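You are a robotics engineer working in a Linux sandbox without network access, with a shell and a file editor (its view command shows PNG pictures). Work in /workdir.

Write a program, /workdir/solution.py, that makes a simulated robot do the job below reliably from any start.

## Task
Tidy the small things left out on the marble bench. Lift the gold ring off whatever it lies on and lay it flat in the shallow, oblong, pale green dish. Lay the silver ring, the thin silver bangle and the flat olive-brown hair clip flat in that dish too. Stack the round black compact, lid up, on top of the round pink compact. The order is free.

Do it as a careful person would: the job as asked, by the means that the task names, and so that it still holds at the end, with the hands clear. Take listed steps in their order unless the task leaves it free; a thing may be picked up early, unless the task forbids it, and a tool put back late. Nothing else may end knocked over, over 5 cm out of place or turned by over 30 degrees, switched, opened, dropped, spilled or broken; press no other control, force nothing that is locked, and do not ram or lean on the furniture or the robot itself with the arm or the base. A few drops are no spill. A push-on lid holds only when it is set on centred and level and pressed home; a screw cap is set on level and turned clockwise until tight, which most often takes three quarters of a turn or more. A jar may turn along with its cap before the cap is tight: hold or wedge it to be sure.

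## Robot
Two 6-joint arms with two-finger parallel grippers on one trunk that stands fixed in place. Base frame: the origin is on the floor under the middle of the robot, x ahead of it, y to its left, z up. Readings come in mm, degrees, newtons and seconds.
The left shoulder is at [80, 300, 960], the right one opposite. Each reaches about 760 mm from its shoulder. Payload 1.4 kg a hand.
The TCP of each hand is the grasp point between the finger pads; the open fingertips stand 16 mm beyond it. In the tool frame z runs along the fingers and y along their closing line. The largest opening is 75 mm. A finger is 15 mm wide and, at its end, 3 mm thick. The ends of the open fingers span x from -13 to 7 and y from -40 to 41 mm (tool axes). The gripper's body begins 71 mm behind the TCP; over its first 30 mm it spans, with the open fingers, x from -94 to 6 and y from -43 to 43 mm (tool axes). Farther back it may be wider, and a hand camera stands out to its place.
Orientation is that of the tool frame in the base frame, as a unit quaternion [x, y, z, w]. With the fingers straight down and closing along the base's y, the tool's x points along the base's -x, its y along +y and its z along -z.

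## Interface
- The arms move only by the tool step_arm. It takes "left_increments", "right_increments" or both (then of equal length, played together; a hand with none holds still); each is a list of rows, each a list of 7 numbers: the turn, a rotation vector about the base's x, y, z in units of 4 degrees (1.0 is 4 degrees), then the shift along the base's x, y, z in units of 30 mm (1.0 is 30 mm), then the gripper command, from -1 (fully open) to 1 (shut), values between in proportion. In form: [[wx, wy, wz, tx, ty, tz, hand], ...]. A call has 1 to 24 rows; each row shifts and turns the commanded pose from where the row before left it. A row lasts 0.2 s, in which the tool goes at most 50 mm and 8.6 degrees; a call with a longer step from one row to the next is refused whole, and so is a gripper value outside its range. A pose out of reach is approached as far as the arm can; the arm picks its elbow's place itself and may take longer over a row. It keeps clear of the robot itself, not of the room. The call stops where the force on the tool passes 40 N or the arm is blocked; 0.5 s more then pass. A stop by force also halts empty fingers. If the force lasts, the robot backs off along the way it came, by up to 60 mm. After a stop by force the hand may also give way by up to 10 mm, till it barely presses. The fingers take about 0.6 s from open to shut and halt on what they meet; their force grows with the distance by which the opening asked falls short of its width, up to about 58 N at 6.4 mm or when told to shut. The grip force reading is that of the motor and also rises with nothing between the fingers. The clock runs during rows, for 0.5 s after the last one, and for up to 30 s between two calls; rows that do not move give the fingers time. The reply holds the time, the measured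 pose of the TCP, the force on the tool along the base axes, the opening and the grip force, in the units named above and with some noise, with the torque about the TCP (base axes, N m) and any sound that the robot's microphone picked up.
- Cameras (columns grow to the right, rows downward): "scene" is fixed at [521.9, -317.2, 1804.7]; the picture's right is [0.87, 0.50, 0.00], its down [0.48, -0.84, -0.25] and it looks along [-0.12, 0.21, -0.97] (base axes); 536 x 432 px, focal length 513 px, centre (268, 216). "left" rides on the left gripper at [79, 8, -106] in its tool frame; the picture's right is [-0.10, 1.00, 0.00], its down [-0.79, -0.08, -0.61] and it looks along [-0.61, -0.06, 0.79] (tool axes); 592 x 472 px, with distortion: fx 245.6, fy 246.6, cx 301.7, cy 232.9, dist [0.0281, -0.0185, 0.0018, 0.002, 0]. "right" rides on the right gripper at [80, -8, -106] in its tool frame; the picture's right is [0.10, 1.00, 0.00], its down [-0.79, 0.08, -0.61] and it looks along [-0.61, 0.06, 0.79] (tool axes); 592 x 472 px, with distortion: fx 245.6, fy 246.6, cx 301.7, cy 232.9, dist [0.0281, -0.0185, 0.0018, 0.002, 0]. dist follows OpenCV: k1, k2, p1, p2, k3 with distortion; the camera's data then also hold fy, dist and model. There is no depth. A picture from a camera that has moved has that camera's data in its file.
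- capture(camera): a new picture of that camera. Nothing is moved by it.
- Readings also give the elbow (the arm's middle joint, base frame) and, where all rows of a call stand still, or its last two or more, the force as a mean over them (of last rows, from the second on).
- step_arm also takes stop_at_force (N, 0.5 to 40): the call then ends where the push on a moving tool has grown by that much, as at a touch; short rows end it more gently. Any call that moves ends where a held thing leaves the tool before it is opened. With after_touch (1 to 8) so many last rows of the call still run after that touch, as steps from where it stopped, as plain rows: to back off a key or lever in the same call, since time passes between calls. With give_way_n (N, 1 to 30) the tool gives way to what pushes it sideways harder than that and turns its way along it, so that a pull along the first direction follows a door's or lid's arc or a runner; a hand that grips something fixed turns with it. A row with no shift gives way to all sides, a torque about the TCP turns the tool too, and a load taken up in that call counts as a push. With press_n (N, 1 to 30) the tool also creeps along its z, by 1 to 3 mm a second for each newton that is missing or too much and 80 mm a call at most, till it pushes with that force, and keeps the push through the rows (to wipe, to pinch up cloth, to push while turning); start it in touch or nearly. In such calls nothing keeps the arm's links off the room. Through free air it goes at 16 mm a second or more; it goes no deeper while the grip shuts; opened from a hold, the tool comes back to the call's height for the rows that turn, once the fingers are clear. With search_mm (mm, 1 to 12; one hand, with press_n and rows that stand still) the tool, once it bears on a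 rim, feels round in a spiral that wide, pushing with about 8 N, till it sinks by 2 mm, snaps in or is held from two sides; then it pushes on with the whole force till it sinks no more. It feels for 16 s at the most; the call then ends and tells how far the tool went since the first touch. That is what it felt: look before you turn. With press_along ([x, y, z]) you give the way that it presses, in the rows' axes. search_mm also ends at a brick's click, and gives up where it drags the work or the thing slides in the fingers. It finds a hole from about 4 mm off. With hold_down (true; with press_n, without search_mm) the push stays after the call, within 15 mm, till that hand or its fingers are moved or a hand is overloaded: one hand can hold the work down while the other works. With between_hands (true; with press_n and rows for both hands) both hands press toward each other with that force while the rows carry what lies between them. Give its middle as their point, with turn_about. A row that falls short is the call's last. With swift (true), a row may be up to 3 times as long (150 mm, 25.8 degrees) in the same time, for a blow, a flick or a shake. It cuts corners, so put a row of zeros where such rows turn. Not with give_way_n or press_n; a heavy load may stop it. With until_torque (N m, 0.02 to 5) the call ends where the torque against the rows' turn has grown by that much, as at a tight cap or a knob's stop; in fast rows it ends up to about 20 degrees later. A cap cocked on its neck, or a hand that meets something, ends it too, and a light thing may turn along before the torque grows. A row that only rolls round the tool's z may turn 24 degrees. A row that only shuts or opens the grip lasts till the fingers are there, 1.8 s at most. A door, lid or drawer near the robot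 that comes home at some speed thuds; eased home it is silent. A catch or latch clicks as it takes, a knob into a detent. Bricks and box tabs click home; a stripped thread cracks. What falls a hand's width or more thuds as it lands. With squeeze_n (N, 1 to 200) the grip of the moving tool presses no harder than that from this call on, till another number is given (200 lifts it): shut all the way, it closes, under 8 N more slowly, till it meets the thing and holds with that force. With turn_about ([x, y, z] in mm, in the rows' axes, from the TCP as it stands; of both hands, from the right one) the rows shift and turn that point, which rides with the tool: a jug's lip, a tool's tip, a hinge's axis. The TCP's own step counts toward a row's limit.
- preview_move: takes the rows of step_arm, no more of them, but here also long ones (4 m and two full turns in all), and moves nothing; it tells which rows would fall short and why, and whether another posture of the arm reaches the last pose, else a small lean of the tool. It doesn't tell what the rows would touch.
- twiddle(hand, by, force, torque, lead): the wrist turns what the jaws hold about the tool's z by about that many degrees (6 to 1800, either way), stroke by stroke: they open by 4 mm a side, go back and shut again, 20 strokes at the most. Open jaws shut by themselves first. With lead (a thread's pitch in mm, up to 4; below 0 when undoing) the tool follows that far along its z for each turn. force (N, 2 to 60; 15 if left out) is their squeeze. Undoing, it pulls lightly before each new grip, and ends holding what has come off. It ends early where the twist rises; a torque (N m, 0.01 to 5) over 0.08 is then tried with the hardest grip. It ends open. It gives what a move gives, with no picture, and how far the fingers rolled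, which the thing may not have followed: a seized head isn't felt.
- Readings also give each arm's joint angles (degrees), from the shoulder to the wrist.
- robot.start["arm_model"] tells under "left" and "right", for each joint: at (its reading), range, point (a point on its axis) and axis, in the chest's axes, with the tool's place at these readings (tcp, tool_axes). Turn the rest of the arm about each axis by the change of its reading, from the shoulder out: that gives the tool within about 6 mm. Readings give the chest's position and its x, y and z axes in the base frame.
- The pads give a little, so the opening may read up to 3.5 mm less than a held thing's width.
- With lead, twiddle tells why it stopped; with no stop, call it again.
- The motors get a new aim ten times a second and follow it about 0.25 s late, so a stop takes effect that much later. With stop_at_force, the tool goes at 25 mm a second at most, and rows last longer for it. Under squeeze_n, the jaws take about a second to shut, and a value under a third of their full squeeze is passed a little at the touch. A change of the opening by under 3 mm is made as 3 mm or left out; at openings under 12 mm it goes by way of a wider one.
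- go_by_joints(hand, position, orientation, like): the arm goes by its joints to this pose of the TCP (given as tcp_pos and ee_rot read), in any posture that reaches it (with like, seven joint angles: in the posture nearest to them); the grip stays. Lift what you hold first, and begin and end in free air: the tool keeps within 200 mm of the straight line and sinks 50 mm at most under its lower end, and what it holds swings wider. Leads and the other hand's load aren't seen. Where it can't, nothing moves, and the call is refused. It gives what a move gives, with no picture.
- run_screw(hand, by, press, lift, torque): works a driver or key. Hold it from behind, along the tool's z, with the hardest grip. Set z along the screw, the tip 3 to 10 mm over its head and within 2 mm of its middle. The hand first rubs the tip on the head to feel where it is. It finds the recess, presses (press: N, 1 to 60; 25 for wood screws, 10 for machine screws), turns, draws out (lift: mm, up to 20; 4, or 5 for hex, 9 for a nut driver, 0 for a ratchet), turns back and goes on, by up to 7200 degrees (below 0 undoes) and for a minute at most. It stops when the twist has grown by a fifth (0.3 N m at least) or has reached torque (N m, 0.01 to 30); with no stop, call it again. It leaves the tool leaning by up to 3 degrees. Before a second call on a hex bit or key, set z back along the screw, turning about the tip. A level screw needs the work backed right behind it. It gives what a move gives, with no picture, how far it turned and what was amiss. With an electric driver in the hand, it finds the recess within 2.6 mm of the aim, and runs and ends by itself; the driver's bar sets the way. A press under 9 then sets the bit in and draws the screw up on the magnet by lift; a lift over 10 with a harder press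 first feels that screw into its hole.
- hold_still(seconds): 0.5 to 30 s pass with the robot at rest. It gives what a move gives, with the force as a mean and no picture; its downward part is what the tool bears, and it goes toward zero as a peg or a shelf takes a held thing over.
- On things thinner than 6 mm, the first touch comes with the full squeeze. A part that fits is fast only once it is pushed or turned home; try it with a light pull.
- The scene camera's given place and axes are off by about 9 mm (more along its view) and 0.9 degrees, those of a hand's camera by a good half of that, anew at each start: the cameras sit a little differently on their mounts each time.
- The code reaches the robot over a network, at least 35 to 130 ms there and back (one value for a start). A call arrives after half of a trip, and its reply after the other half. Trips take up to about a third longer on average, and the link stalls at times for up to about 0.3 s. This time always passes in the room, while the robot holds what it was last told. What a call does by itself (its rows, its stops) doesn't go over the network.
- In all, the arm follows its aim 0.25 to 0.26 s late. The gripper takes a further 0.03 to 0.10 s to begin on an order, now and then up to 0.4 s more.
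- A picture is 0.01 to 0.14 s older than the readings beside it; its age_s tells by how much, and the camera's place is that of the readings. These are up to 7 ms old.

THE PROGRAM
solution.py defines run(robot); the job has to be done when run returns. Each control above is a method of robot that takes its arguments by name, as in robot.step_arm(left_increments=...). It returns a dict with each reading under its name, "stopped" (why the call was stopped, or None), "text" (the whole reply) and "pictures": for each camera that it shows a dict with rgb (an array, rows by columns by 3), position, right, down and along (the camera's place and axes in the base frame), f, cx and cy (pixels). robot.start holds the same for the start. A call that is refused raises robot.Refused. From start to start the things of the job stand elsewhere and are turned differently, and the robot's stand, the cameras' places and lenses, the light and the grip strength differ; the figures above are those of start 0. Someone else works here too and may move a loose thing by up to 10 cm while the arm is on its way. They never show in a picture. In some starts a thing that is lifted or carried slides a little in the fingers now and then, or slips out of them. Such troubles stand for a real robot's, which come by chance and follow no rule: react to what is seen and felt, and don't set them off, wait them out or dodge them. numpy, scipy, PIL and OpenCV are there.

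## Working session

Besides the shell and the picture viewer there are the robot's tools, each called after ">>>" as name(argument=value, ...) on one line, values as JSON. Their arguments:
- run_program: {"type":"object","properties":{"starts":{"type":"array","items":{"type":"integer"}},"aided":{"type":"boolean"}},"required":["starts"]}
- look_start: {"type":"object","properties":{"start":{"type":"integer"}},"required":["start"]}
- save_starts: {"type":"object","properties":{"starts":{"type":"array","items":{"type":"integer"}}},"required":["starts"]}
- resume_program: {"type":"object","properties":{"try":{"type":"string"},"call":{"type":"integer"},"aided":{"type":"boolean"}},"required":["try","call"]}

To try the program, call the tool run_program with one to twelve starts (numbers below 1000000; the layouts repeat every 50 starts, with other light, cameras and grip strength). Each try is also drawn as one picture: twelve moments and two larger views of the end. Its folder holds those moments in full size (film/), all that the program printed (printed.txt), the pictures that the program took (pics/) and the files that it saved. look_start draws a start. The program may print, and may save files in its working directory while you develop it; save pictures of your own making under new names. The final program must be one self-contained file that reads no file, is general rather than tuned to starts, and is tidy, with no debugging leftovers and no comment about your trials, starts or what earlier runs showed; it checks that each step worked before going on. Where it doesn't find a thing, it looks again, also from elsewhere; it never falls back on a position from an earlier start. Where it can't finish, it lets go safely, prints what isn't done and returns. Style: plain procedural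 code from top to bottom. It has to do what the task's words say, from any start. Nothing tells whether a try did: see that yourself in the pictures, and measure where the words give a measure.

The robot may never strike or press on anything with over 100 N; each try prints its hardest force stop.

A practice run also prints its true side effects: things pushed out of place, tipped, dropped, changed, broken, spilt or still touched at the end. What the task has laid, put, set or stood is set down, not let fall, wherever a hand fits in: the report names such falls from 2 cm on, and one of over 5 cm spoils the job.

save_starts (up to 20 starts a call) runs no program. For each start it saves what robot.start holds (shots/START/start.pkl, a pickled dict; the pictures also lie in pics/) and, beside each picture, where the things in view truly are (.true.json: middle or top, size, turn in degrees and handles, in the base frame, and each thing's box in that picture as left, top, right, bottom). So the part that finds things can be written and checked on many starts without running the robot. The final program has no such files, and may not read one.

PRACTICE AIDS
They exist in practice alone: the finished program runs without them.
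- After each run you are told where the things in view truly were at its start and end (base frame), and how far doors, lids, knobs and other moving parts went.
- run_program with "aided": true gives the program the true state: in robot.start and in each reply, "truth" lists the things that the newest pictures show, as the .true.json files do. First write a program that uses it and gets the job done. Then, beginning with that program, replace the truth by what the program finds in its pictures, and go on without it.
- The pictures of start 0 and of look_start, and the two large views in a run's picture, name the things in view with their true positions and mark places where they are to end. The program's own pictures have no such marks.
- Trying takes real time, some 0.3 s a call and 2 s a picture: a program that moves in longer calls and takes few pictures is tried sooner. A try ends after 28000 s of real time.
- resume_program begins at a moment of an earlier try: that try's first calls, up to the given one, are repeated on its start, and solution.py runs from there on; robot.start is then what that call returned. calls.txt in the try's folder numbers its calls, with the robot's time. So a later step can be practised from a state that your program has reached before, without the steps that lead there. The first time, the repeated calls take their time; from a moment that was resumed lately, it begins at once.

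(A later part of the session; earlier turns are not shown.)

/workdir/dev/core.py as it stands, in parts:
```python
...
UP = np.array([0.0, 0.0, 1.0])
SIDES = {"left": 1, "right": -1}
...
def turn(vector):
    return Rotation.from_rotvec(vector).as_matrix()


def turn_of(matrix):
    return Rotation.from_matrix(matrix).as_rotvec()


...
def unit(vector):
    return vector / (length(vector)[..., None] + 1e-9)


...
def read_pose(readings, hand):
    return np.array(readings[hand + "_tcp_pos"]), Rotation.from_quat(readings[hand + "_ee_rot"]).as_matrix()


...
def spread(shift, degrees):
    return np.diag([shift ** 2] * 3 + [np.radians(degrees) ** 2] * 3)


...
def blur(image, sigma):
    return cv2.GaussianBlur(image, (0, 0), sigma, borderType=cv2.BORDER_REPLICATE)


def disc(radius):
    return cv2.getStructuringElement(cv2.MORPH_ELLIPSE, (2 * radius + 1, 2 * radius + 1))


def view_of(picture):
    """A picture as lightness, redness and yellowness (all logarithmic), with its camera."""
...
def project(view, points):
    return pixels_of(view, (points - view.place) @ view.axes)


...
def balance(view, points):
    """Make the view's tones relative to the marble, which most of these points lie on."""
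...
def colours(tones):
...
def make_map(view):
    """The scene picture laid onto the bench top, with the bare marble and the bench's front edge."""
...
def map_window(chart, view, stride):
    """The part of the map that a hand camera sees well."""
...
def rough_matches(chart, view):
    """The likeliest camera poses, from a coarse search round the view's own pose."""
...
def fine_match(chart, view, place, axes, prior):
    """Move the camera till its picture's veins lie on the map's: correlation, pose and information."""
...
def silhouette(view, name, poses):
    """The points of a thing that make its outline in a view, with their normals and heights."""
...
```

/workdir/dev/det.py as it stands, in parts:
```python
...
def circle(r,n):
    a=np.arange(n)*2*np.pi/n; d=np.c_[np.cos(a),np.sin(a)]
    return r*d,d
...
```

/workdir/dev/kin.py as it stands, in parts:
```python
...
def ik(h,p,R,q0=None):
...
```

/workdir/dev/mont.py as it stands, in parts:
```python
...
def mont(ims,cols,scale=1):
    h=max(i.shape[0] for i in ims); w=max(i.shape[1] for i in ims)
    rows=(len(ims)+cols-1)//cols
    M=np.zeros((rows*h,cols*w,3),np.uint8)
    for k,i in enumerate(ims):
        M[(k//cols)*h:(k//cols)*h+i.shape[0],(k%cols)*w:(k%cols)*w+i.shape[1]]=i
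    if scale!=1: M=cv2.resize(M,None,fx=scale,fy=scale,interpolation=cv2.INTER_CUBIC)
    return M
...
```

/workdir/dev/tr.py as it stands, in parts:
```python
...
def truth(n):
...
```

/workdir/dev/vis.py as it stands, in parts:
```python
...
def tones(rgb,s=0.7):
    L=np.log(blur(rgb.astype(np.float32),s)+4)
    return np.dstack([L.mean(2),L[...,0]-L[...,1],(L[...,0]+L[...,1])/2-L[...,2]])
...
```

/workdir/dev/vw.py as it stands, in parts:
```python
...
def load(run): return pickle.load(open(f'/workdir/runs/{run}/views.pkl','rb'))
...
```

```bash
cd /workdir; cat > dev/q.py <<'EOF'
import sys,json; sys.path.insert(0,'dev')
from vw import *
D=load('007_start0'); C=D['calls']; V=D['views']
def mk(d):
    v=view_of(dict(rgb=d['rgb'],right=d['axes'][:,0],down=d['axes'][:,1],along=d['axes'][:,2],position=d['place'],f=d['focal'][0],fy=d['focal'][1],cx=d['centre'][0]+.5,cy=d['centre'][1]+.5,dist=d['lens']))
    v.close=d['close']; v.free=d['free'].astype(np.float32); return v
ch=make_map(mk(V[30]))
for i in (14,35,36):
    view=mk(V[i]); points,_,bare=map_window(ch,view,3); balance(view,points[bare>0])
    view.light = blur(view.tones[..., 0], 0.7)
    marble = colours(np.dstack([view.light, blur(view.tones[..., 1:], 1.5)]))["marble"].astype(np.uint8)
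    view.bare = cv2.erode(cv2.morphologyEx(marble, cv2.MORPH_CLOSE, disc(1)), disc(4)) * view.free
    st=[(view.place,view.axes)]+rough_matches(ch,view)+[(view.place+[-40,-20,0],view.axes),(view.place+[-20,-20,0],turn([0,.1,0])@view.axes)]
    for s in st:
        f,p,a,_=fine_match(ch,view,*s,np.linalg.inv(spread(40,10)))
        print(i,round(f,2),(p-view.place).round(1),np.degrees(turn_of(a@view.axes.T)).round(1))
    print(V[i]['place'].round(1),V[i]['call'])
EOF
python3 dev/q.py
```

```text
14 0.91 [2.6 2.2 7.6] [ 0.6 -1.9  0.2]
14 0.91 [2.5 2.3 7.6] [ 0.6 -1.9  0.2]
14 0.91 [2.5 2.3 7.6] [ 0.6 -1.9  0.2]
14 0.91 [2.6 2.2 7.6] [ 0.6 -1.9  0.2]
14 0.15 [-21.  -18.1  14.8] [-2.3  2.4  3.3]
14 0.15 [ -8.9 -19.    2. ] [-1.4  7.2  2.1]
[ 517.3 -188.3  999.7] 53
35 0.9 [-0.6  0.4  1.1] [ 0.1 -0.3 -0.1]
35 0.9 [-0.6  0.4  1.1] [ 0.1 -0.3 -0.1]
35 0.9 [-0.6  0.4  1.1] [ 0.1 -0.3 -0.1]
35 0.9 [-0.6  0.4  1.1] [ 0.1 -0.3 -0.1]
35 0.1 [-37.1  -4.3  22.2] [-3.3  2.9  0.3]
35 0.07 [-14.8 -28.1   7. ] [-0.2  5.7  2.2]
[ 507.9 -114.6  995.8] 143
36 0.14 [  2.7 -34.3  -4. ] [2.8 0.6 2. ]
36 0.93 [-11.1  -7.7 -17.2] [-2.9  3.7  0.1]
36 0.93 [-11.1  -7.7 -17.2] [-2.9  3.7  0.1]
36 0.93 [-11.1  -7.7 -17.2] [-2.9  3.7  0.1]
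36 0.62 [-17.3 -23.7 -25.4] [1.5 0.2 1.7]
36 0.93 [-11.1  -7.7 -17.2] [-2.9  3.7  0.1]
[ 369.5  -84.8 1016.2] 145
```

```bash
cd /workdir; cat >> dev/vw.py <<'EOF'
EOF
cat > dev/lib.py <<'EOF'
import sys,json,glob; sys.path.insert(0,'/workdir/dev')
from vw import *
import core
def mk(d):
    v=view_of(dict(rgb=d['rgb'],right=d['axes'][:,0],down=d['axes'][:,1],along=d['axes'][:,2],position=d['place'],f=d['focal'][0],fy=d['focal'][1],cx=d['centre'][0]+.5,cy=d['centre'][1]+.5,dist=d['lens']))
    v.close=d['close']; v.free=d['free'].astype(np.float32); return v
def prep(ch,d):
    view=mk(d)
    if not view.close:
        balance(view, ch.points[ch.bare > 0][::9]); return view
    points,_,bare=map_window(ch,view,3); balance(view,points[bare>0])
    view.light = blur(view.tones[..., 0], 0.7)
    marble = colours(np.dstack([view.light, blur(view.tones[..., 1:], 1.5)]))["marble"].astype(np.uint8)
    view.bare = cv2.erode(cv2.morphologyEx(marble, cv2.MORPH_CLOSE, disc(1)), disc(4)) * view.free
    return view
def jsons(run): return [json.load(open(f)) for f in sorted(glob.glob(f'/workdir/runs/{run}/pics/*.json')) if 'true' not in f and '/000_' not in f]
EOF
cat > dev/q.py <<'EOF'
from lib import *
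run='007_start0'; D=load(run); C=D['calls']; V=D['views']; J=jsons(run)
ch=make_map(mk(V[0]))
for hand in ('right','left'):
  for i,d in enumerate(V):
    if d['tag']!=hand: continue
    view=prep(ch,d); j=J[i]; rp=np.array(j['position']); ra=np.array([j['right'],j['down'],j['along']]).T
    f,p,a,_=fine_match(ch,view,view.place,view.axes,np.linalg.inv(spread(20,5)))
    if f<.6: f,p,a,_=fine_match(ch,view,*rough_matches(ch,view)[0],np.linalg.inv(spread(20,5)))
    n,k,r,_=C[d['call']-2]; rows=k[hand+'_increments']; ja=np.array(r[hand+'_joint angles']); prev=[c[2] for c in C[:d['call']-2] if hand+'_joint angles' in c[2]][-1]
    out=unit((rp-[60,300*SIDES[hand],0])*[1,1,0]); B=np.stack([out,np.cross(UP,out),UP],1)
    print(i,hand[0],'%.2f'%f,((p-rp-[14,11,0])@B).round(1),(np.degrees(turn_of(a@ra.T))@B).round(1),'dj/row',((ja-prev[hand+'_joint angles'])/len(rows)).round(1)[[0,1,3,4,5]],len(rows),'j',ja.round()[[1,3,4,5]])
EOF
python3 dev/q.py
```

```text
3 r 0.93 [ 7.6 -0.7 -3.3] [-1.  -2.5  0.6] dj/row [ 5.5  4.  -4.3  0.3 -0. ] 11 j [26. 68. 66. 90.]
4 r 0.93 [ 7.6  4.4 -3.4] [-1.4 -2.5  0.8] dj/row [ 4.3  0.1 -0.1  0.5 -0.2] 5 j [26. 68. 68. 89.]
5 r 0.90 [ 8.6 -0.3 -0.9] [-1.  -2.4  0.6] dj/row [-4.4 -0.6  3.2 -3.8 -0. ] 7 j [22. 90. 42. 89.]
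6 r 0.89 [ 8.6  0.4 -0.5] [-1.  -2.4  0.8] dj/row [-0.   1.3  1.1 -2.4 -0. ] 4 j [27. 95. 32. 89.]
8 r 0.89 [ 8.2 -1.3 -1.3] [-0.9 -2.4  0.5] dj/row [ 4.7  3.5 -2.1 -1.9 -0.1] 11 j [22. 91. 42. 89.]
9 r 0.87 [ 8.6 -1.2 -0.8] [-0.9 -2.4  0.6] dj/row [ 0.   1.4  0.7 -2.2  0. ] 4 j [27. 94. 32. 89.]
11 r 0.90 [ 7.4 -1.3 -1. ] [-1.1 -2.4  0.4] dj/row [ 4.7  3.6 -2.3 -1.8 -0.1] 11 j [22. 90. 42. 89.]
12 r 0.86 [ 8.8  0.2 -0.7] [-1.  -2.4  0.7] dj/row [-0.1  1.3  0.9 -2.4 -0.1] 4 j [28. 94. 32. 89.]
13 r 0.91 [ 6.2 10.  -0.3] [-1.3 -2.6  0.5] dj/row [ 1.7  1.9 -3.3  1.7 -1. ] 14 j [53. 45. 60. 74.]
14 r 0.90 [ 8.4 11.2  6.8] [-1.  -4.6  0.8] dj/row [-0.   0.7 -2.8  2.2  0. ] 11 j [61. 23. 75. 74.]
15 r 0.92 [ 4.8  0.9 -5.3] [-1.4 -1.4  0.7] dj/row [ 0.2 -2.1  4.5 -2.5  2.7] 8 j [44. 58. 55. 95.]
25 r 0.89 [7.9 7.2 3.7] [-1.3 -2.5  0.3] dj/row [ 4.7  2.8 -1.9 -2.  -0.8] 18 j [32. 81. 27. 77.]
27 r 0.88 [ 8.   2.2 -1.8] [-1.3 -2.1  0.5] dj/row [ 5.2  3.9 -4.  -0.2  0.4] 17 j [49. 46. 59. 96.]
29 r 0.88 [ 8.   2.1 -1.6] [-1.4 -2.1  0.7] dj/row [ 5.2  3.9 -3.9 -0.3  0.4] 17 j [48. 48. 59. 96.]
31 r 0.88 [ 8.   2.1 -1.7] [-1.4 -2.   0.6] dj/row [ 5.2  3.9 -4.  -0.2  0.4] 17 j [47. 48. 59. 96.]
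32 r 0.89 [ 6.1  2.9 -0. ] [-1.4 -2.2  0.9] dj/row [-0.8  3.2 -5.3  1.3  2.6] 3 j [ 57.  32.  63. 104.]
33 r 0.87 [ 5.2  1.  -0.9] [-1.4 -2.1  0.9] dj/row [ 0.   1.1  0.8 -1.8  0.1] 4 j [ 61.  36.  56. 105.]
34 r 0.90 [ 7.6  9.4 -0.9] [-1.4 -2.4  0.7] dj/row [-0.6 -1.   2.2 -1.4 -3.2] 8 j [56. 44. 51. 80.]
35 r 0.90 [8.5 9.8 4.8] [-1.3 -3.4  0.5] dj/row [ 0.   0.5 -2.7  2.3  0. ] 10 j [61. 24. 65. 80.]
36 r 0.93 [ -5.2   5.4 -20.5] [-1.6  2.3  1. ] dj/row [ 2.7 -6.5 10.5 -1.5  2.1] 4 j [35. 66. 59. 88.]
38 r 0.88 [ 8.7  5.1 -0.1] [-1.4 -2.3  0.4] dj/row [ 5.1  3.4 -3.  -1.1 -0.1] 17 j [40. 63. 45. 88.]
40 r 0.89 [ 8.4  5.3 -0.1] [-1.4 -2.3  0.5] dj/row [ 5.1  3.3 -2.9 -1.1 -0.1] 17 j [40. 65. 45. 88.]
1 l 0.91 [-9.7 -1.5  5.8] [ 0.5 -1.4  0.6] dj/row [ 5.5  4.  -4.1  0.2 -0. ] 11 j [25. 69. 65. 90.]
2 l 0.92 [-7.3 -6.1  3.6] [ 0.4 -1.4  0.3] dj/row [ 4.   0.9 -0.9  0.2 -0. ] 6 j [31. 64. 67. 90.]
16 l 0.88 [-5.2 -6.5  2.6] [ 0.6 -1.   0.2] dj/row [ 5.8  3.1 -1.5 -2.5  1.8] 13 j [ 22.  96.  31. 113.]
17 l 0.83 [-4.7 -7.7  2.1] [ 0.6 -1.  -0.2] dj/row [-0.   1.5  0.3 -2.1  0. ] 4 j [ 28.  97.  23. 113.]
19 l 0.88 [-5.5 -7.1  2.7] [ 0.6 -0.9  0.3] dj/row [ 5.9  3.1 -1.7 -2.3  1.8] 13 j [ 22.  95.  32. 113.]
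20 l 0.82 [-4.4 -6.8  2. ] [ 0.7 -1.   0.1] dj/row [-0.   1.7  0.2 -2.1  0.2] 4 j [ 28.  96.  24. 114.]
21 l 0.87 [-2.7 -7.   0.3] [ 0.8 -0.8  0.4] dj/row [ 1.4  2.6 -4.7  1.8 -0.2] 13 j [ 61.  34.  51. 112.]
22 l 0.88 [-3.2 -7.7 -0.1] [ 0.8 -0.7  0.2] dj/row [ 0.  -0.3 -0.8  1.3  0. ] 10 j [ 61.  28.  59. 112.]
23 l 0.63 [-9.3  7.   3.1] [ 0.4 -1.   0.1] dj/row [-3.5 -0.5  1.3 -1.8 -1.5] 14 j [55. 45. 34. 90.]
42 l 0.85 [-4.8 -6.5  1.7] [ 0.7 -1.2  0.4] dj/row [ 5.7  2.7 -2.  -1.4  0.1] 17 j [27. 81. 39. 91.]
43 l 0.90 [-4.4 -5.7  1.5] [ 0.6 -1.2  0.3] dj/row [ 0.   1.3  0.4 -1.8  0. ] 4 j [33. 83. 32. 91.]
44 l 0.87 [-5.9 -6.9  0.5] [ 0.7 -1.3  0.1] dj/row [-0.7  4.6 -8.3  3.5 -0. ] 6 j [61. 32. 54. 91.]
45 l 0.83 [-6.3 -4.6 -0.1] [ 0.6 -1.2  0.3] dj/row [ 0.  -0.4 -0.7  1.2  0. ] 10 j [59. 30. 60. 90.]
46 l 0.89 [-7.5 -5.5  1.5] [ 0.6 -1.3  0.1] dj/row [-3.1 -2.7  5.  -0.7  0.1] 3 j [51. 45. 58. 91.]
47 l 0.79 [-7.1 -5.9  1.3] [ 0.5 -1.3  0.1] dj/row [-0.  -0.4  3.2 -3.   0. ] 4 j [49. 58. 46. 91.]
49 l 0.80 [-8.9 -1.9  3.3] [ 0.5 -1.3  0.3] dj/row [ 4.7  4.3 -4.4 -0.3  0. ] 16 j [50. 46. 57. 91.]
50 l 0.78 [-8.3 -2.1  2.6] [ 0.5 -1.4  0.5] dj/row [ 0.  -0.2  3.5 -3.4  0. ] 3 j [49. 56. 47. 91.]
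51 l 0.81 [-4.2 -6.2  0.8] [ 0.5 -1.1  0.3] dj/row [ 1.8 -1.5  2.7 -1.1 -0. ] 12 j [39. 72. 43. 90.]
53 l 0.81 [-4.4 -7.   1.7] [ 0.6 -1.1  0.3] dj/row [ 0.  -0.2 -1.6  2.   0. ] 3 j [36. 67. 52. 91.]
```

```bash
cd /workdir; cat >> dev/lib.py <<'EOF'
def crop(d,pose,name,half,s=4,line=False):
    v=SimpleNamespace(**d); c=project(v,np.array(pose[:3])+[0,0,3]); M=np.array([[s,0,half*s-c[0]*s],[0,s,half*s-c[1]*s]],float)
    im=cv2.warpAffine(d['rgb'][:,:,::-1].copy(),M,(int(2*half*s),int(2*half*s)),flags=cv2.INTER_CUBIC)
    if line:
        for q in project(v,silhouette(v,name,np.array(pose)[None])[0][0]): cv2.circle(im,tuple((M@[*q,1]).round().astype(int).tolist()),1,(0,0,255),-1)
    return im
EOF
cat > dev/q.py <<'EOF'
from lib import *
run='007_start0'; D=load(run); V=D['views']
b=[521.4,-331.9,850,0]; b2=[579.8,-96.6,854,0]
ims=[crop(V[0],b,'bangle',28,8,1),crop(V[5],b,'bangle',75,3,1),crop(V[6],b,'bangle',75,3,1),crop(V[24],b2,'bangle',28,8,1),crop(V[15],b2,'bangle',75,3,1),crop(V[32],b2,'bangle',75,3,1),
 crop(V[0],[409,-144,850,0],'silver',28,8,1),crop(V[24],[541.8,-4.8,854,0],'silver',28,8,1),crop(V[18],[716.6,448.8,850,0],'silver',28,8,1),crop(V[54],[564.5,-28.5,854,0],'gold',28,8,1),crop(V[45],[564.5,-28.5,854,0],'gold',75,3,1),crop(V[4],[409,-144,850,0],'silver',45,5,1)]
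cv2.imwrite('v/a.png',mont(ims,4))
EOF
python3 dev/q.py
```

```text
(no output)
```

View /workdir/v/a.png

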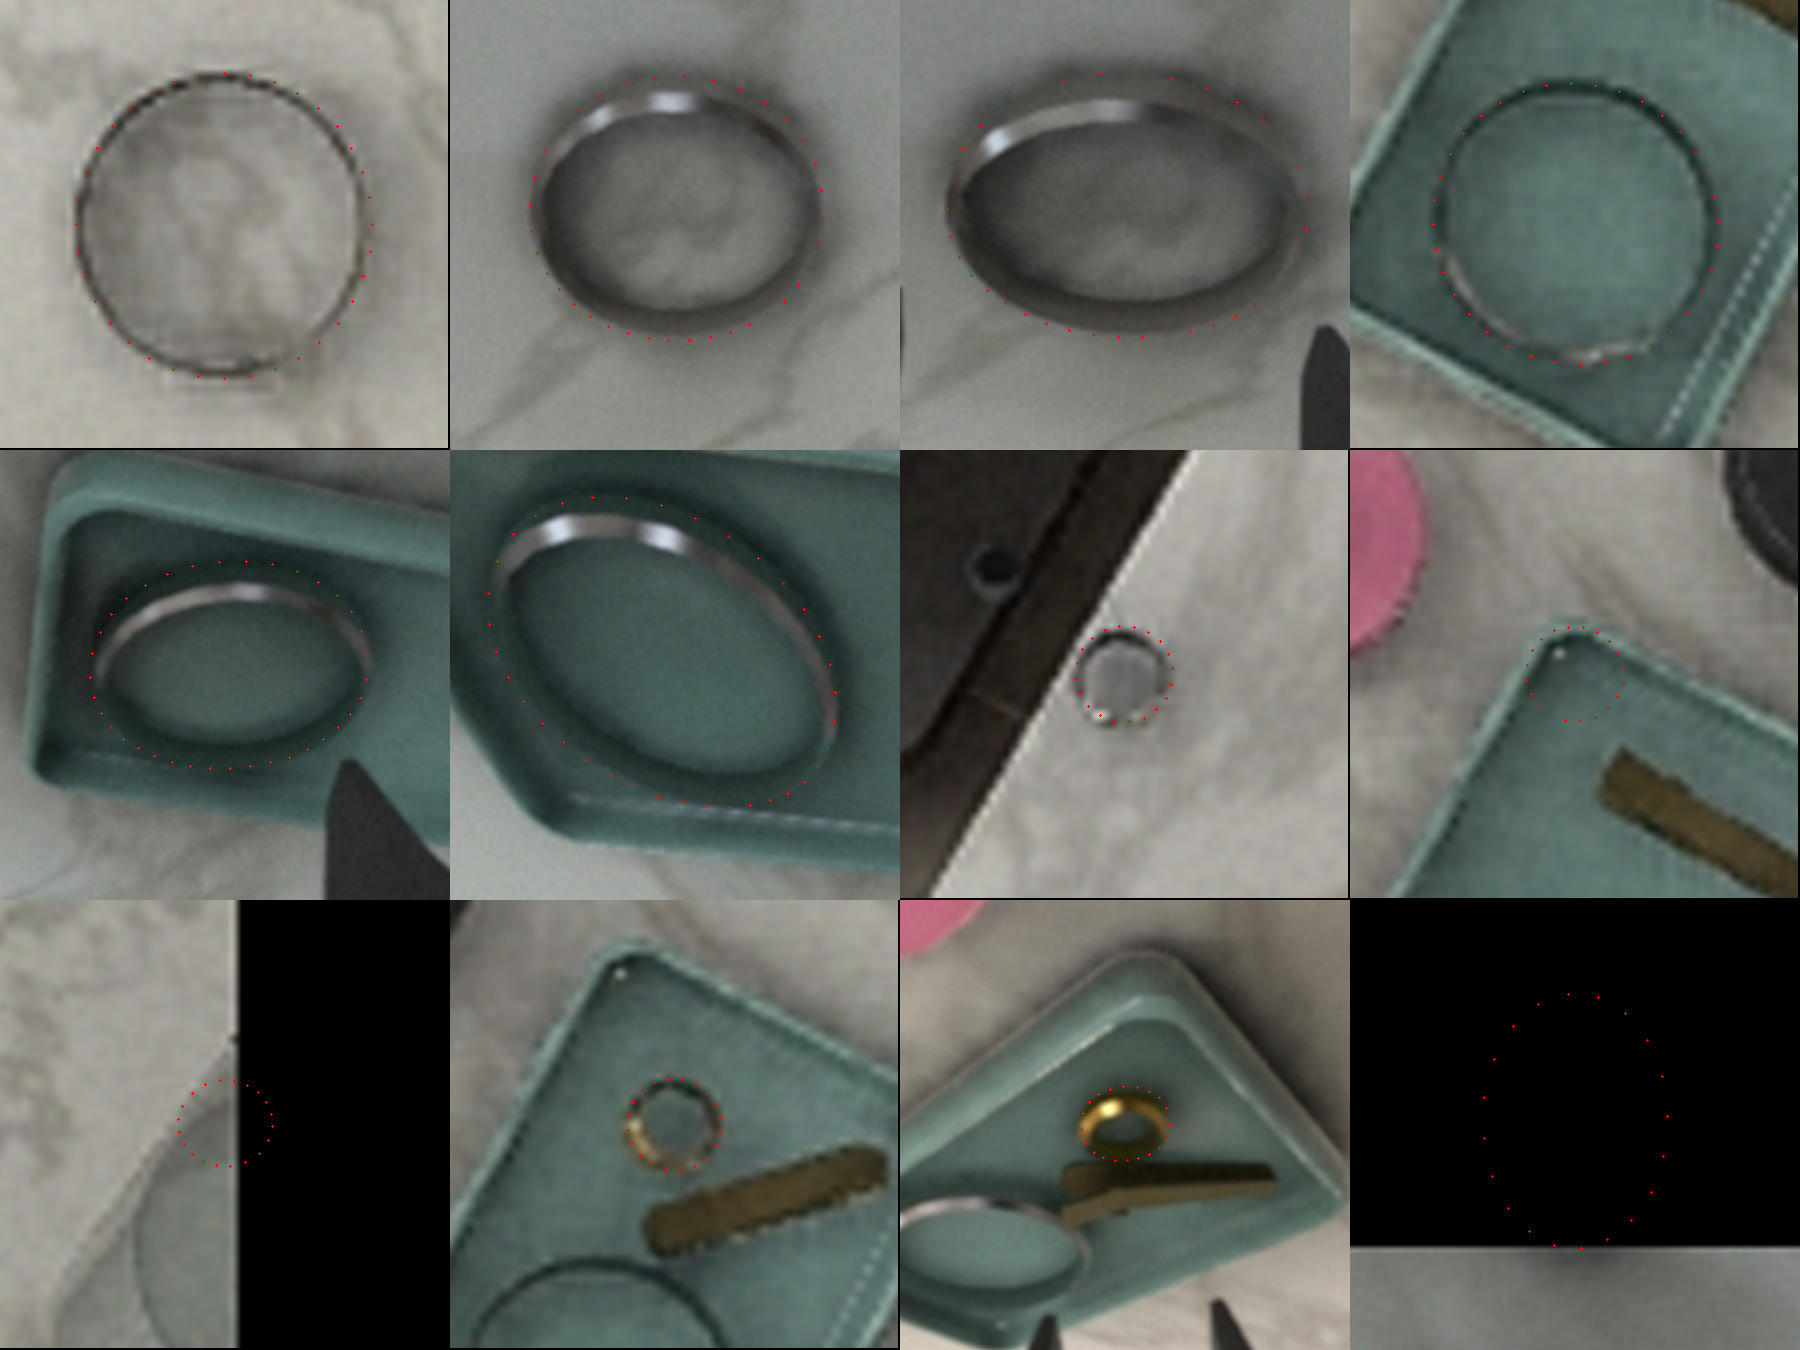

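```bash
cd /workdir; cat dev/kin.py; python3 - <<'EOF'
import pickle
s=pickle.load(open('shots/0/start.pkl','rb')); print(s['arm_model']['right']); print([k for k in s])
EOF
```

```text
import pickle,numpy as np
from scipy.spatial.transform import Rotation as Ro
from scipy.optimize import least_squares
np.set_printoptions(precision=1,suppress=True,linewidth=200)
s=pickle.load(open('/workdir/shots/0/start.pkl','rb'))
J=[0,1,3,4,5,6]
def rot(v):
    a=np.linalg.norm(v)
    if a<1e-12: return np.eye(3)
    k=v/a;K=np.array([[0,-k[2],k[1]],[k[2],0,-k[0]],[-k[1],k[0],0]])
    return np.eye(3)+np.sin(a)*K+(1-np.cos(a))*K@K
def fk(h,q,s=s):
    m=s['arm_model'][h]; R=np.eye(3); t=np.zeros(3); ax=[];pt=[]
    for qi,j in zip(q,J):
        a=np.array(m['axis'][j]);p=np.array(m['point'][j])
        ax.append(R@a);pt.append(R@p+t)
        Q=rot(a*np.radians(qi-m['at'][j]))
        t=t+R@(p-Q@p);R=R@Q
    return R@np.array(m['tcp'])+t+[0,0,960],R@np.array(m['tool_axes']).T,np.array(ax),np.array(pt)+[0,0,960]
def ik(h,p,R,q0=None):
    m=s['arm_model'][h]; lim=np.array(m['range'])[J]
    lim[2,0]=22
    q=np.array([0,50,70,30,90,0.]) if q0 is None else np.array(q0,float)
    for it in range(60):
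        P,Q,ax,pt=fk(h,q)
        e=np.r_[p-P,200*Ro.from_matrix(R@Q.T).as_rotvec()]
        if np.linalg.norm(e)<0.05:break
        Jm=np.vstack([np.cross(ax,P-pt).T,200*ax.T])
        d=np.degrees(np.linalg.solve(Jm.T@Jm+100*np.eye(6),Jm.T@e))
        d*=min(1,20/np.abs(d).max())
        q=np.clip(q+d,lim[:,0]+2,lim[:,1]-2)
    return q,np.linalg.norm(e)
def ori(head,pitch):
    return Ro.from_euler('z',head,degrees=True).as_matrix()@Ro.from_euler('y',-pitch,degrees=True).as_matrix()@np.diag([-1.,1,-1])
if __name__=='__main__':
    L=pickle.load(open('/workdir/runs/003_start0/log.pkl','rb'))
    for k in (3,7,20):
        r=L[k][1];print(fk('right',np.array(r['right_joint angles'])[J])[0],r['right_tcp_pos'])
    for z in (868,910):
      print('z',z)
      for head in (0,30,60,90,115):
        out=[]
        for pitch in (-30,-15,0,10,20,30,35,40,45,50):
            ok=[r for r in range(250,760,10) if ik('right',np.array([60+r,-300,z]),ori(head,pitch))[1]<0.5]
            out.append(f'{pitch}:{ok[0]}-{ok[-1]}' if ok else f'{pitch}:none')
        print(head,' '.join(out))
{'at': [25.4, 6.74, 0.0, 85.82, 87.54, 90.3, 25.1], 'range': [[-148.0, 173.0], [-88.0, 118.0], [0.0, 0.0], [2.0, 175.0], [-88.0, 88.0], [2.0, 178.0], [-118.0, 118.0]], 'point': [[60.0, -300.0, -40.9], [78.1, -291.4, 0.0], [78.1, -291.4, 0.0], [106.0, -278.1, 262.2], [329.5, -172.0, 311.2], [365.1, -155.1, 237.1], [329.5, -172.2, 201.9]], 'axis': [[0.0, 0.0, 1.0], [-0.429, 0.9033, 0.0], [0.0, 0.0, 0.0], [-0.429, 0.9033, 0.0], [-0.429, 0.9033, 0.0], [-0.9033, -0.429, 0.0016], [0.0008, -0.0054, -1.0]], 'slides': [False, False, False, False, False, False, False], 'tcp': [285.6, -173.2, 70.9], 'tool_axes': [[-1.0, -0.0053, -0.0008], [-0.0053, 1.0, -0.0054], [0.0008, -0.0054, -1.0]]}
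['stopped', 'text', 't', 'left_tcp_pos', 'left_ee_rot', 'left_force', 'left_torque', 'left_gripper_width', 'left_gripper_force', 'left_joint angles', 'left_elbow', 'right_tcp_pos', 'right_ee_rot', 'right_force', 'right_torque', 'right_gripper_width', 'right_gripper_force', 'right_joint angles', 'right_elbow', 'chest position', 'chest axes', 'pictures', 'arm_model']
```

```bash
cd /workdir; cat > dev/q.py <<'EOF'
from lib import *
import kin
run='007_start0'; D=load(run); C=D['calls']
np.set_printoptions(precision=2,suppress=True,linewidth=200)
for h in ('right','left'):
    p,R=read_pose(D['start'],h); q=np.array(D['start'][h+'_joint angles'])[kin.J]; qc0=q; qa0=q
    for i,(n,k,r,_) in enumerate(C):
        if h+'_increments' not in k: continue
        for row in k[h+'_increments']:
            p=p+np.array(row[3:6])*30; R=turn(np.radians(np.array(row[:3])*4))@R
        qa,_=kin.ik(h,*read_pose(r,h),np.array(r[h+'_joint angles'])[kin.J]); qc,e=kin.ik(h,p,R,qa)
        if (h=='right' and (28<i<52 or 116<i<142)) or (h=='left' and 74<i<92):
            print(i+1,'lead',(qc-qa)[:5],'dcmd',(qc-qc0)[:4],'dact',(qa-qa0)[:4],'q',qa[1:3].round(),'z %.0f'%r[h+'_tcp_pos'][2])
        qc0,qa0=qc,qa
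EOF
python3 dev/q.py
```

```text
31 lead [ 0.12 -0.21  1.1  -0.83 -0.24] dcmd [ 0.02 -0.39  1.96 -1.58] dact [-0.01 -0.07  1.95 -1.51] q [27. 96.] z 875
32 lead [ 0.09  0.19  1.08 -0.97 -0.22] dcmd [-0.01  0.47  0.41 -0.89] dact [ 0.02  0.07  0.42 -0.74] q [28. 96.] z 873
33 lead [ 0.09  0.22  1.26 -0.95 -0.34] dcmd [-0.03  0.78  1.18 -1.97] dact [-0.02  0.76  1.   -1.98] q [28. 97.] z 864
34 lead [ 0.15  0.53  1.31 -1.32 -0.17] dcmd [-0.    0.35  0.45 -0.8 ] dact [-0.07  0.04  0.4  -0.44] q [28. 98.] z 862
35 lead [ 0.24  0.82  1.75 -2.06 -0.02] dcmd [-0.    0.36  0.44 -0.8 ] dact [-0.09  0.07 -0.   -0.06] q [28. 98.] z 862
36 lead [ 0.23  0.28  1.03 -0.79 -0.03] dcmd [-0.   -0.6  -0.74  1.33] dact [ 0.01 -0.06 -0.01  0.07] q [28. 98.] z 862
37 lead [ 0.27  0.32  0.94 -0.64  0.16] dcmd [-0. -0.  0. -0.] dact [-0.04 -0.03  0.08 -0.15] q [28. 98.] z 862
38 lead [ 0.2  -1.49  0.34 -0.13  0.09] dcmd [-0.26 -3.03 -6.64  9.06] dact [-0.18 -1.22 -6.04  8.54] q [27. 92.] z 894
39 lead [ 0.33  0.59 -0.54  0.2  -0.09] dcmd [ 24.5   28.31 -47.4   23.64] dact [ 24.37  26.23 -46.52  23.31] q [53. 45.] z 904
41 lead [ 0.27  1.12 -0.59  0.12 -0.27] dcmd [-0.07  0.6   1.67 -2.34] dact [ 0.    0.07  1.72 -2.27] q [53. 47.] z 897
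42 lead [ 0.44  0.43  0.38 -0.42 -0.26] dcmd [-0.03 -0.19  1.38 -1.18] dact [-0.2   0.49  0.42 -0.64] q [54. 47.] z 891
43 lead [ 0.55  0.2   0.37 -0.21 -0.22] dcmd [ 0.18 -0.33  0.24  0.05] dact [ 0.07 -0.1   0.25 -0.17] q [54. 48.] z 890
44 lead [ 0.51 -0.01  0.43 -0.42 -0.13] dcmd [ 0.12 -0.28  1.67 -1.42] dact [ 0.16 -0.07  1.61 -1.21] q [54. 49.] z 884
45 lead [ 0.46  0.6   0.06 -0.17 -0.21] dcmd [-0.07  0.31  0.62 -0.91] dact [-0.01 -0.3   0.98 -1.16] q [53. 50.] z 882
46 lead [ 0.44  0.5   0.57 -0.58 -0.11] dcmd [-0.04 -0.06  2.56 -2.49] dact [-0.02  0.04  2.05 -2.08] q [53. 52.] z 873
47 lead [ 0.39  0.5   0.84 -0.75 -0.1 ] dcmd [-0.    0.08  0.76 -0.84] dact [ 0.05  0.08  0.49 -0.68] q [54. 53.] z 870
48 lead [ 0.46  0.65  1.14 -1.1  -0.07] dcmd [ 0.    0.1   0.73 -0.83] dact [-0.07 -0.05  0.43 -0.48] q [53. 53.] z 869
49 lead [ 0.42  0.72  1.86 -1.89 -0.08] dcmd [ 0.    0.12  0.7  -0.81] dact [ 0.04  0.04 -0.02 -0.03] q [53. 53.] z 868
50 lead [ 0.42  0.5   0.38 -0.18 -0.08] dcmd [-0.   -0.23 -1.57  1.8 ] dact [-0.   -0.   -0.08  0.09] q [53. 53.] z 869
51 lead [ 0.43  0.47  0.37  0.1  -0.04] dcmd [ 0. -0.  0. -0.] dact [-0.    0.03  0.   -0.28] q [54. 53.] z 869
52 lead [ 0.25 -1.83  1.5  -2.06  0.19] dcmd [ -0.41   4.9  -27.91  22.07] dact [ -0.24   7.2  -29.04  24.23] q [61. 24.] z 939
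118 lead [ 0.11  1.05 -0.55 -0.05  0.42] dcmd [-0.04  3.3   5.69 -8.53] dact [ 0.15  4.23  3.23 -7.01] q [61. 36.] z 888
120 lead [ 0.15  0.76 -0.13 -0.66  0.4 ] dcmd [ 0.1   0.85 -0.12 -0.67] dact [ 0.06  1.14 -0.53 -0.06] q [62. 35.] z 880
121 lead [ 0.24  1.03 -0.31 -0.16  0.54] dcmd [ 0.05  0.59  0.15 -0.73] dact [-0.05  0.32  0.33 -1.23] q [62. 35.] z 877
122 lead [ 0.22  0.93 -0.2   0.17  0.36] dcmd [ 0.07 -1.32  4.67 -3.34] dact [ 0.09 -1.22  4.56 -3.67] q [61. 40.] z 868
123 lead [ 0.21  1.09  0.3  -0.39  0.31] dcmd [ 0.   -0.04  0.99 -0.95] dact [ 0.01 -0.2   0.49 -0.38] q [61. 41.] z 867
124 lead [ 0.18  1.55  0.24 -0.63  0.15] dcmd [-0.   -0.02  0.94 -0.92] dact [ 0.03 -0.48  1.   -0.69] q [61. 42.] z 867
125 lead [ 0.12  1.69  0.78 -1.23 -0.04] dcmd [-0.    0.02  0.88 -0.89] dact [ 0.06 -0.12  0.34 -0.29] q [60. 42.] z 867
126 lead [ 0.05  1.59 -1.73  1.32 -0.14] dcmd [-0.    0.04 -2.88  2.84] dact [ 0.06  0.13 -0.38  0.29] q [61. 42.] z 867
127 lead [ 0.12  1.46 -1.28  0.57 -0.16] dcmd [ 0.    0.   -0.01  0.01] dact [-0.06  0.13 -0.46  0.76] q [61. 41.] z 868
128 lead [-0.03 -0.25  0.45 -0.62 -0.01] dcmd [ -0.12   1.48 -12.6   10.37] dact [  0.02   3.19 -14.33  11.55] q [64. 27.] z 903
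129 lead [-0.24  0.1  -0.67  0.1  -0.18] dcmd [ -5.03  -8.06  16.86 -10.87] dact [ -4.82  -8.41  17.99 -11.59] q [55. 45.] z 896
131 lead [-0.24  0.83  0.12 -0.33 -0.25] dcmd [-0.36  1.92 -2.96  0.99] dact [-0.36  1.2  -3.75  1.42] q [57. 41.] z 904
132 lead [-0.24 -0.09  1.13 -1.03 -0.33] dcmd [ 0.03 -1.27  4.92 -3.66] dact [ 0.02 -0.35  3.92 -2.96] q [56. 45.] z 889
133 lead [-0.23  0.05 -0.09  0.04 -0.33] dcmd [ 0.04  0.02 -0.97  0.94] dact [ 0.03 -0.13  0.26 -0.13] q [56. 45.] z 889
134 lead [-0.21  0.24 -0.71  0.22 -0.29] dcmd [ 0.01  0.17 -1.28  1.09] dact [-0.01 -0.01 -0.66  0.91] q [56. 44.] z 891
135 lead [-0.14  0.52  0.1  -0.63 -0.18] dcmd [ 0.02  0.5   0.29 -0.79] dact [-0.05  0.22 -0.52  0.06] q [56. 44.] z 892
136 lead [-0.18  0.83  0.22 -0.47 -0.24] dcmd [ 0.03 -0.14  3.29 -3.16] dact [ 0.08 -0.45  3.17 -3.31] q [56. 47.] z 883
137 lead [-0.18  0.48  0.15 -0.27 -0.22] dcmd [-0.03 -0.54  3.52 -2.97] dact [-0.03 -0.2   3.59 -3.17] q [56. 51.] z 868
138 lead [-0.21  0.66  0.42 -0.11 -0.25] dcmd [-0.    0.1   0.72 -0.83] dact [ 0.02 -0.08  0.46 -0.99] q [56. 51.] z 868
139 lead [-0.17  0.57  1.26 -0.4  -0.13] dcmd [ 0.    0.11  0.7  -0.81] dact [-0.03  0.2  -0.14 -0.53] q [56. 51.] z 867
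140 lead [-0.14  0.47 -0.17  0.9  -0.14] dcmd [ 0.   -0.21 -1.51  1.72] dact [-0.03 -0.11 -0.08  0.42] q [56. 51.] z 868
141 lead [-0.19  0.51 -0.31  1.01 -0.29] dcmd [ 0. -0.  0. -0.] dact [ 0.04 -0.04  0.14 -0.11] q [56. 51.] z 868
142 lead [ 0.02 -1.02  1.57 -1.71  0.23] dcmd [  0.25   3.79 -25.21  20.25] dact [  0.05   5.32 -27.09  22.97] q [61. 24.] z 941
76 lead [ 0.12 -0.31 -1.35  0.7   0.06] dcmd [ 0.16 -3.95 -5.21  8.52] dact [-0.11 -2.75 -3.88  7.6 ] q [27. 95.] z 896
77 lead [-0.14  1.64 -1.92  0.55 -0.31] dcmd [ 17.76  36.54 -61.87  24.18] dact [ 18.02  34.58 -61.3   24.33] q [61. 34.] z 905
79 lead [-0.13  1.83 -2.44  0.13 -0.6 ] dcmd [-0.04  1.96 -1.24 -0.95] dact [-0.06  1.77 -0.73 -0.54] q [63. 33.] z 892
80 lead [-0.1   1.5  -1.77  0.32 -0.48] dcmd [ 0.11  2.7  -5.75  3.07] dact [ 0.08  3.03 -6.42  2.89] q [66. 27.] z 895
81 lead [-0.12  0.25 -1.27  0.2  -0.62] dcmd [ 0.01 -2.29  4.75 -2.46] dact [ 0.03 -1.05  4.25 -2.35] q [65. 31.] z 884
82 lead [-0.08  0.96 -2.99  1.12 -0.54] dcmd [ 0.01  1.19 -4.63  3.44] dact [-0.03  0.48 -2.9   2.52] q [66. 28.] z 892
83 lead [-0.07  1.09 -1.48 -0.07 -0.57] dcmd [ 0.02  0.71 -0.16 -0.54] dact [ 0.01  0.58 -1.68  0.66] q [66. 27.] z 896
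84 lead [-0.1   0.7  -1.88  0.27 -0.52] dcmd [ 0.02 -1.97  7.44 -5.47] dact [ 0.04 -1.58  7.83 -5.81] q [65. 34.] z 874
85 lead [-0.12  0.99 -2.05  0.26 -0.59] dcmd [-0.04  0.4  -0.53  0.12] dact [-0.02  0.11 -0.35  0.13] q [65. 34.] z 875
86 lead [-0.11  0.63 -0.4  -0.54 -0.54] dcmd [ 0.   -0.26  1.42 -1.16] dact [-0.    0.11 -0.23 -0.36] q [65. 34.] z 876
87 lead [-0.17  0.96 -1.33  0.21 -0.51] dcmd [-0.   -0.17  1.24 -1.07] dact [ 0.06 -0.5   2.17 -1.82] q [64. 36.] z 871
88 lead [-0.13  0.84 -0.54  0.17 -0.49] dcmd [ 0.   -0.13  1.16 -1.03] dact [-0.04 -0.01  0.37 -1.  ] q [64. 36.] z 870
89 lead [-0.11  0.69  0.24  0.37 -0.63] dcmd [ 0.   -0.09  1.08 -0.99] dact [-0.02  0.06  0.3  -1.19] q [64. 37.] z 870
90 lead [-0.13  0.74 -1.14  0.45 -0.46] dcmd [-0.    0.23 -2.36  2.12] dact [ 0.02  0.19 -0.98  2.05] q [65. 36.] z 870
91 lead [-0.08  0.73 -1.15  0.54 -0.38] dcmd [-0. -0.  0. -0.] dact [-0.05  0.01  0.01 -0.09] q [65. 36.] z 870
92 lead [-0.    0.08 -2.81  1.43  0.13] dcmd [ 0.08 -4.55 -8.89 13.33] dact [ 0.   -3.9  -7.23 12.43] q [61. 28.] z 932
```

```bash
cd /workdir; cat > dev/q.py <<'EOF'
import sys; sys.path.insert(0,'dev')
from tr import *
oth={}
for n in range(20):
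    o=truth(n); d=np.array(o['jewellery dish']['centre'][:2])
    print(n,d,*[f"{k[:4]}{(np.array(o[k]['centre'][:2])-d).astype(int)}" for k in ('black','silver ring','bangle','hair clip') if k in o])
    for k,t in o.items():
        if k not in('black','pink','silver ring','bangle','hair clip','gold ring','jewellery dish'): oth.setdefault(k,[]).append([*(np.array(t['centre'][:2])-d),t['centre'][2]-850,*t['size']])
for k,v in oth.items():
    v=np.array(v); print(k,len(v),v.min(0).astype(int),v.max(0).astype(int)[:3])
EOF
python3 dev/q.py
```

```text
0 [565. -80.] blac[  2 145] silv[-171  -75] bang[ -60 -263] hair[-38 271]
1 [565. -80.] blac[-32 301] silv[ -68 -114] bang[ -43 -222] hair[ -4 182]
2 [515. -30.] blac[-11 230] silv[-169 -121] bang[ -71 -149] hair[-109  207]
3 [565. -30.] blac[ 34 220] silv[-100 -191] bang[-119 -108] hair[-99 283]
4 [665. -30.] blac[ -8 234] silv[-84 -93] bang[-134 -190] hair[-146  137]
5 [565. -30.] blac[-124  278] silv[-114  -28] bang[ -42 -287] hair[-12 165]
6 [565.  20.] blac[  6 207] silv[  -1 -115] bang[ -61 -255] hair[-63 280]
7 [515. -30.] blac[  1 296] silv[ -93 -125] bang[ -86 -314] hair[-141  209]
8 [565. -30.] blac[ -4 266] silv[-107 -152] bang[  36 -243] hair[-116  265]
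9 [515. -80.] blac[ 22 207] silv[-117 -200] bang[-105  -56] hair[-126  225]
10 [515. -80.] blac[-80 190] silv[-149 -104] bang[ 102 -140] hair[-64 278]
11 [565. -30.] blac[-50 298] silv[-158 -113] bang[   8 -305] hair[-15 112]
12 [565. -30.] blac[-111  164] silv[   3 -109] bang[ -28 -287] hair[-113  263]
13 [565.  20.] blac[-10 205] silv[ -41 -159] bang[  36 -215] hair[-92 244]
14 [665. -30.] blac[ -2 317] silv[-87 -99] bang[ -19 -315] hair[-140  288]
15 [565. -30.] blac[-22 264] silv[-166  -97] bang[ -30 -227] hair[-100  280]
16 [565. -30.] blac[  7 184] silv[ -93 -190] bang[   1 -322] hair[-129  291]
17 [565. -30.] blac[-58 273] silv[-153  -28] bang[ -21 -139] hair[ -8 119]
18 [515. -30.] blac[-52 251] silv[-147  -58] bang[ -43 -279] hair[-158  176]
19 [665.  70.] blac[-124  163] silv[-170  -97] bang[-129 -256] hair[-15 260]
travel bottle cap 8 [145 310 118  38  38  16] [145 310 118]
mixing cup 6 [135 200  35  72  68  70] [135 200  35]
travel bottle 5 [145 310  61  52  52 123] [145 310  61]
rechargeable battery 5 [ 257 -282   25   14   13   50] [ 283 -182   25]
```

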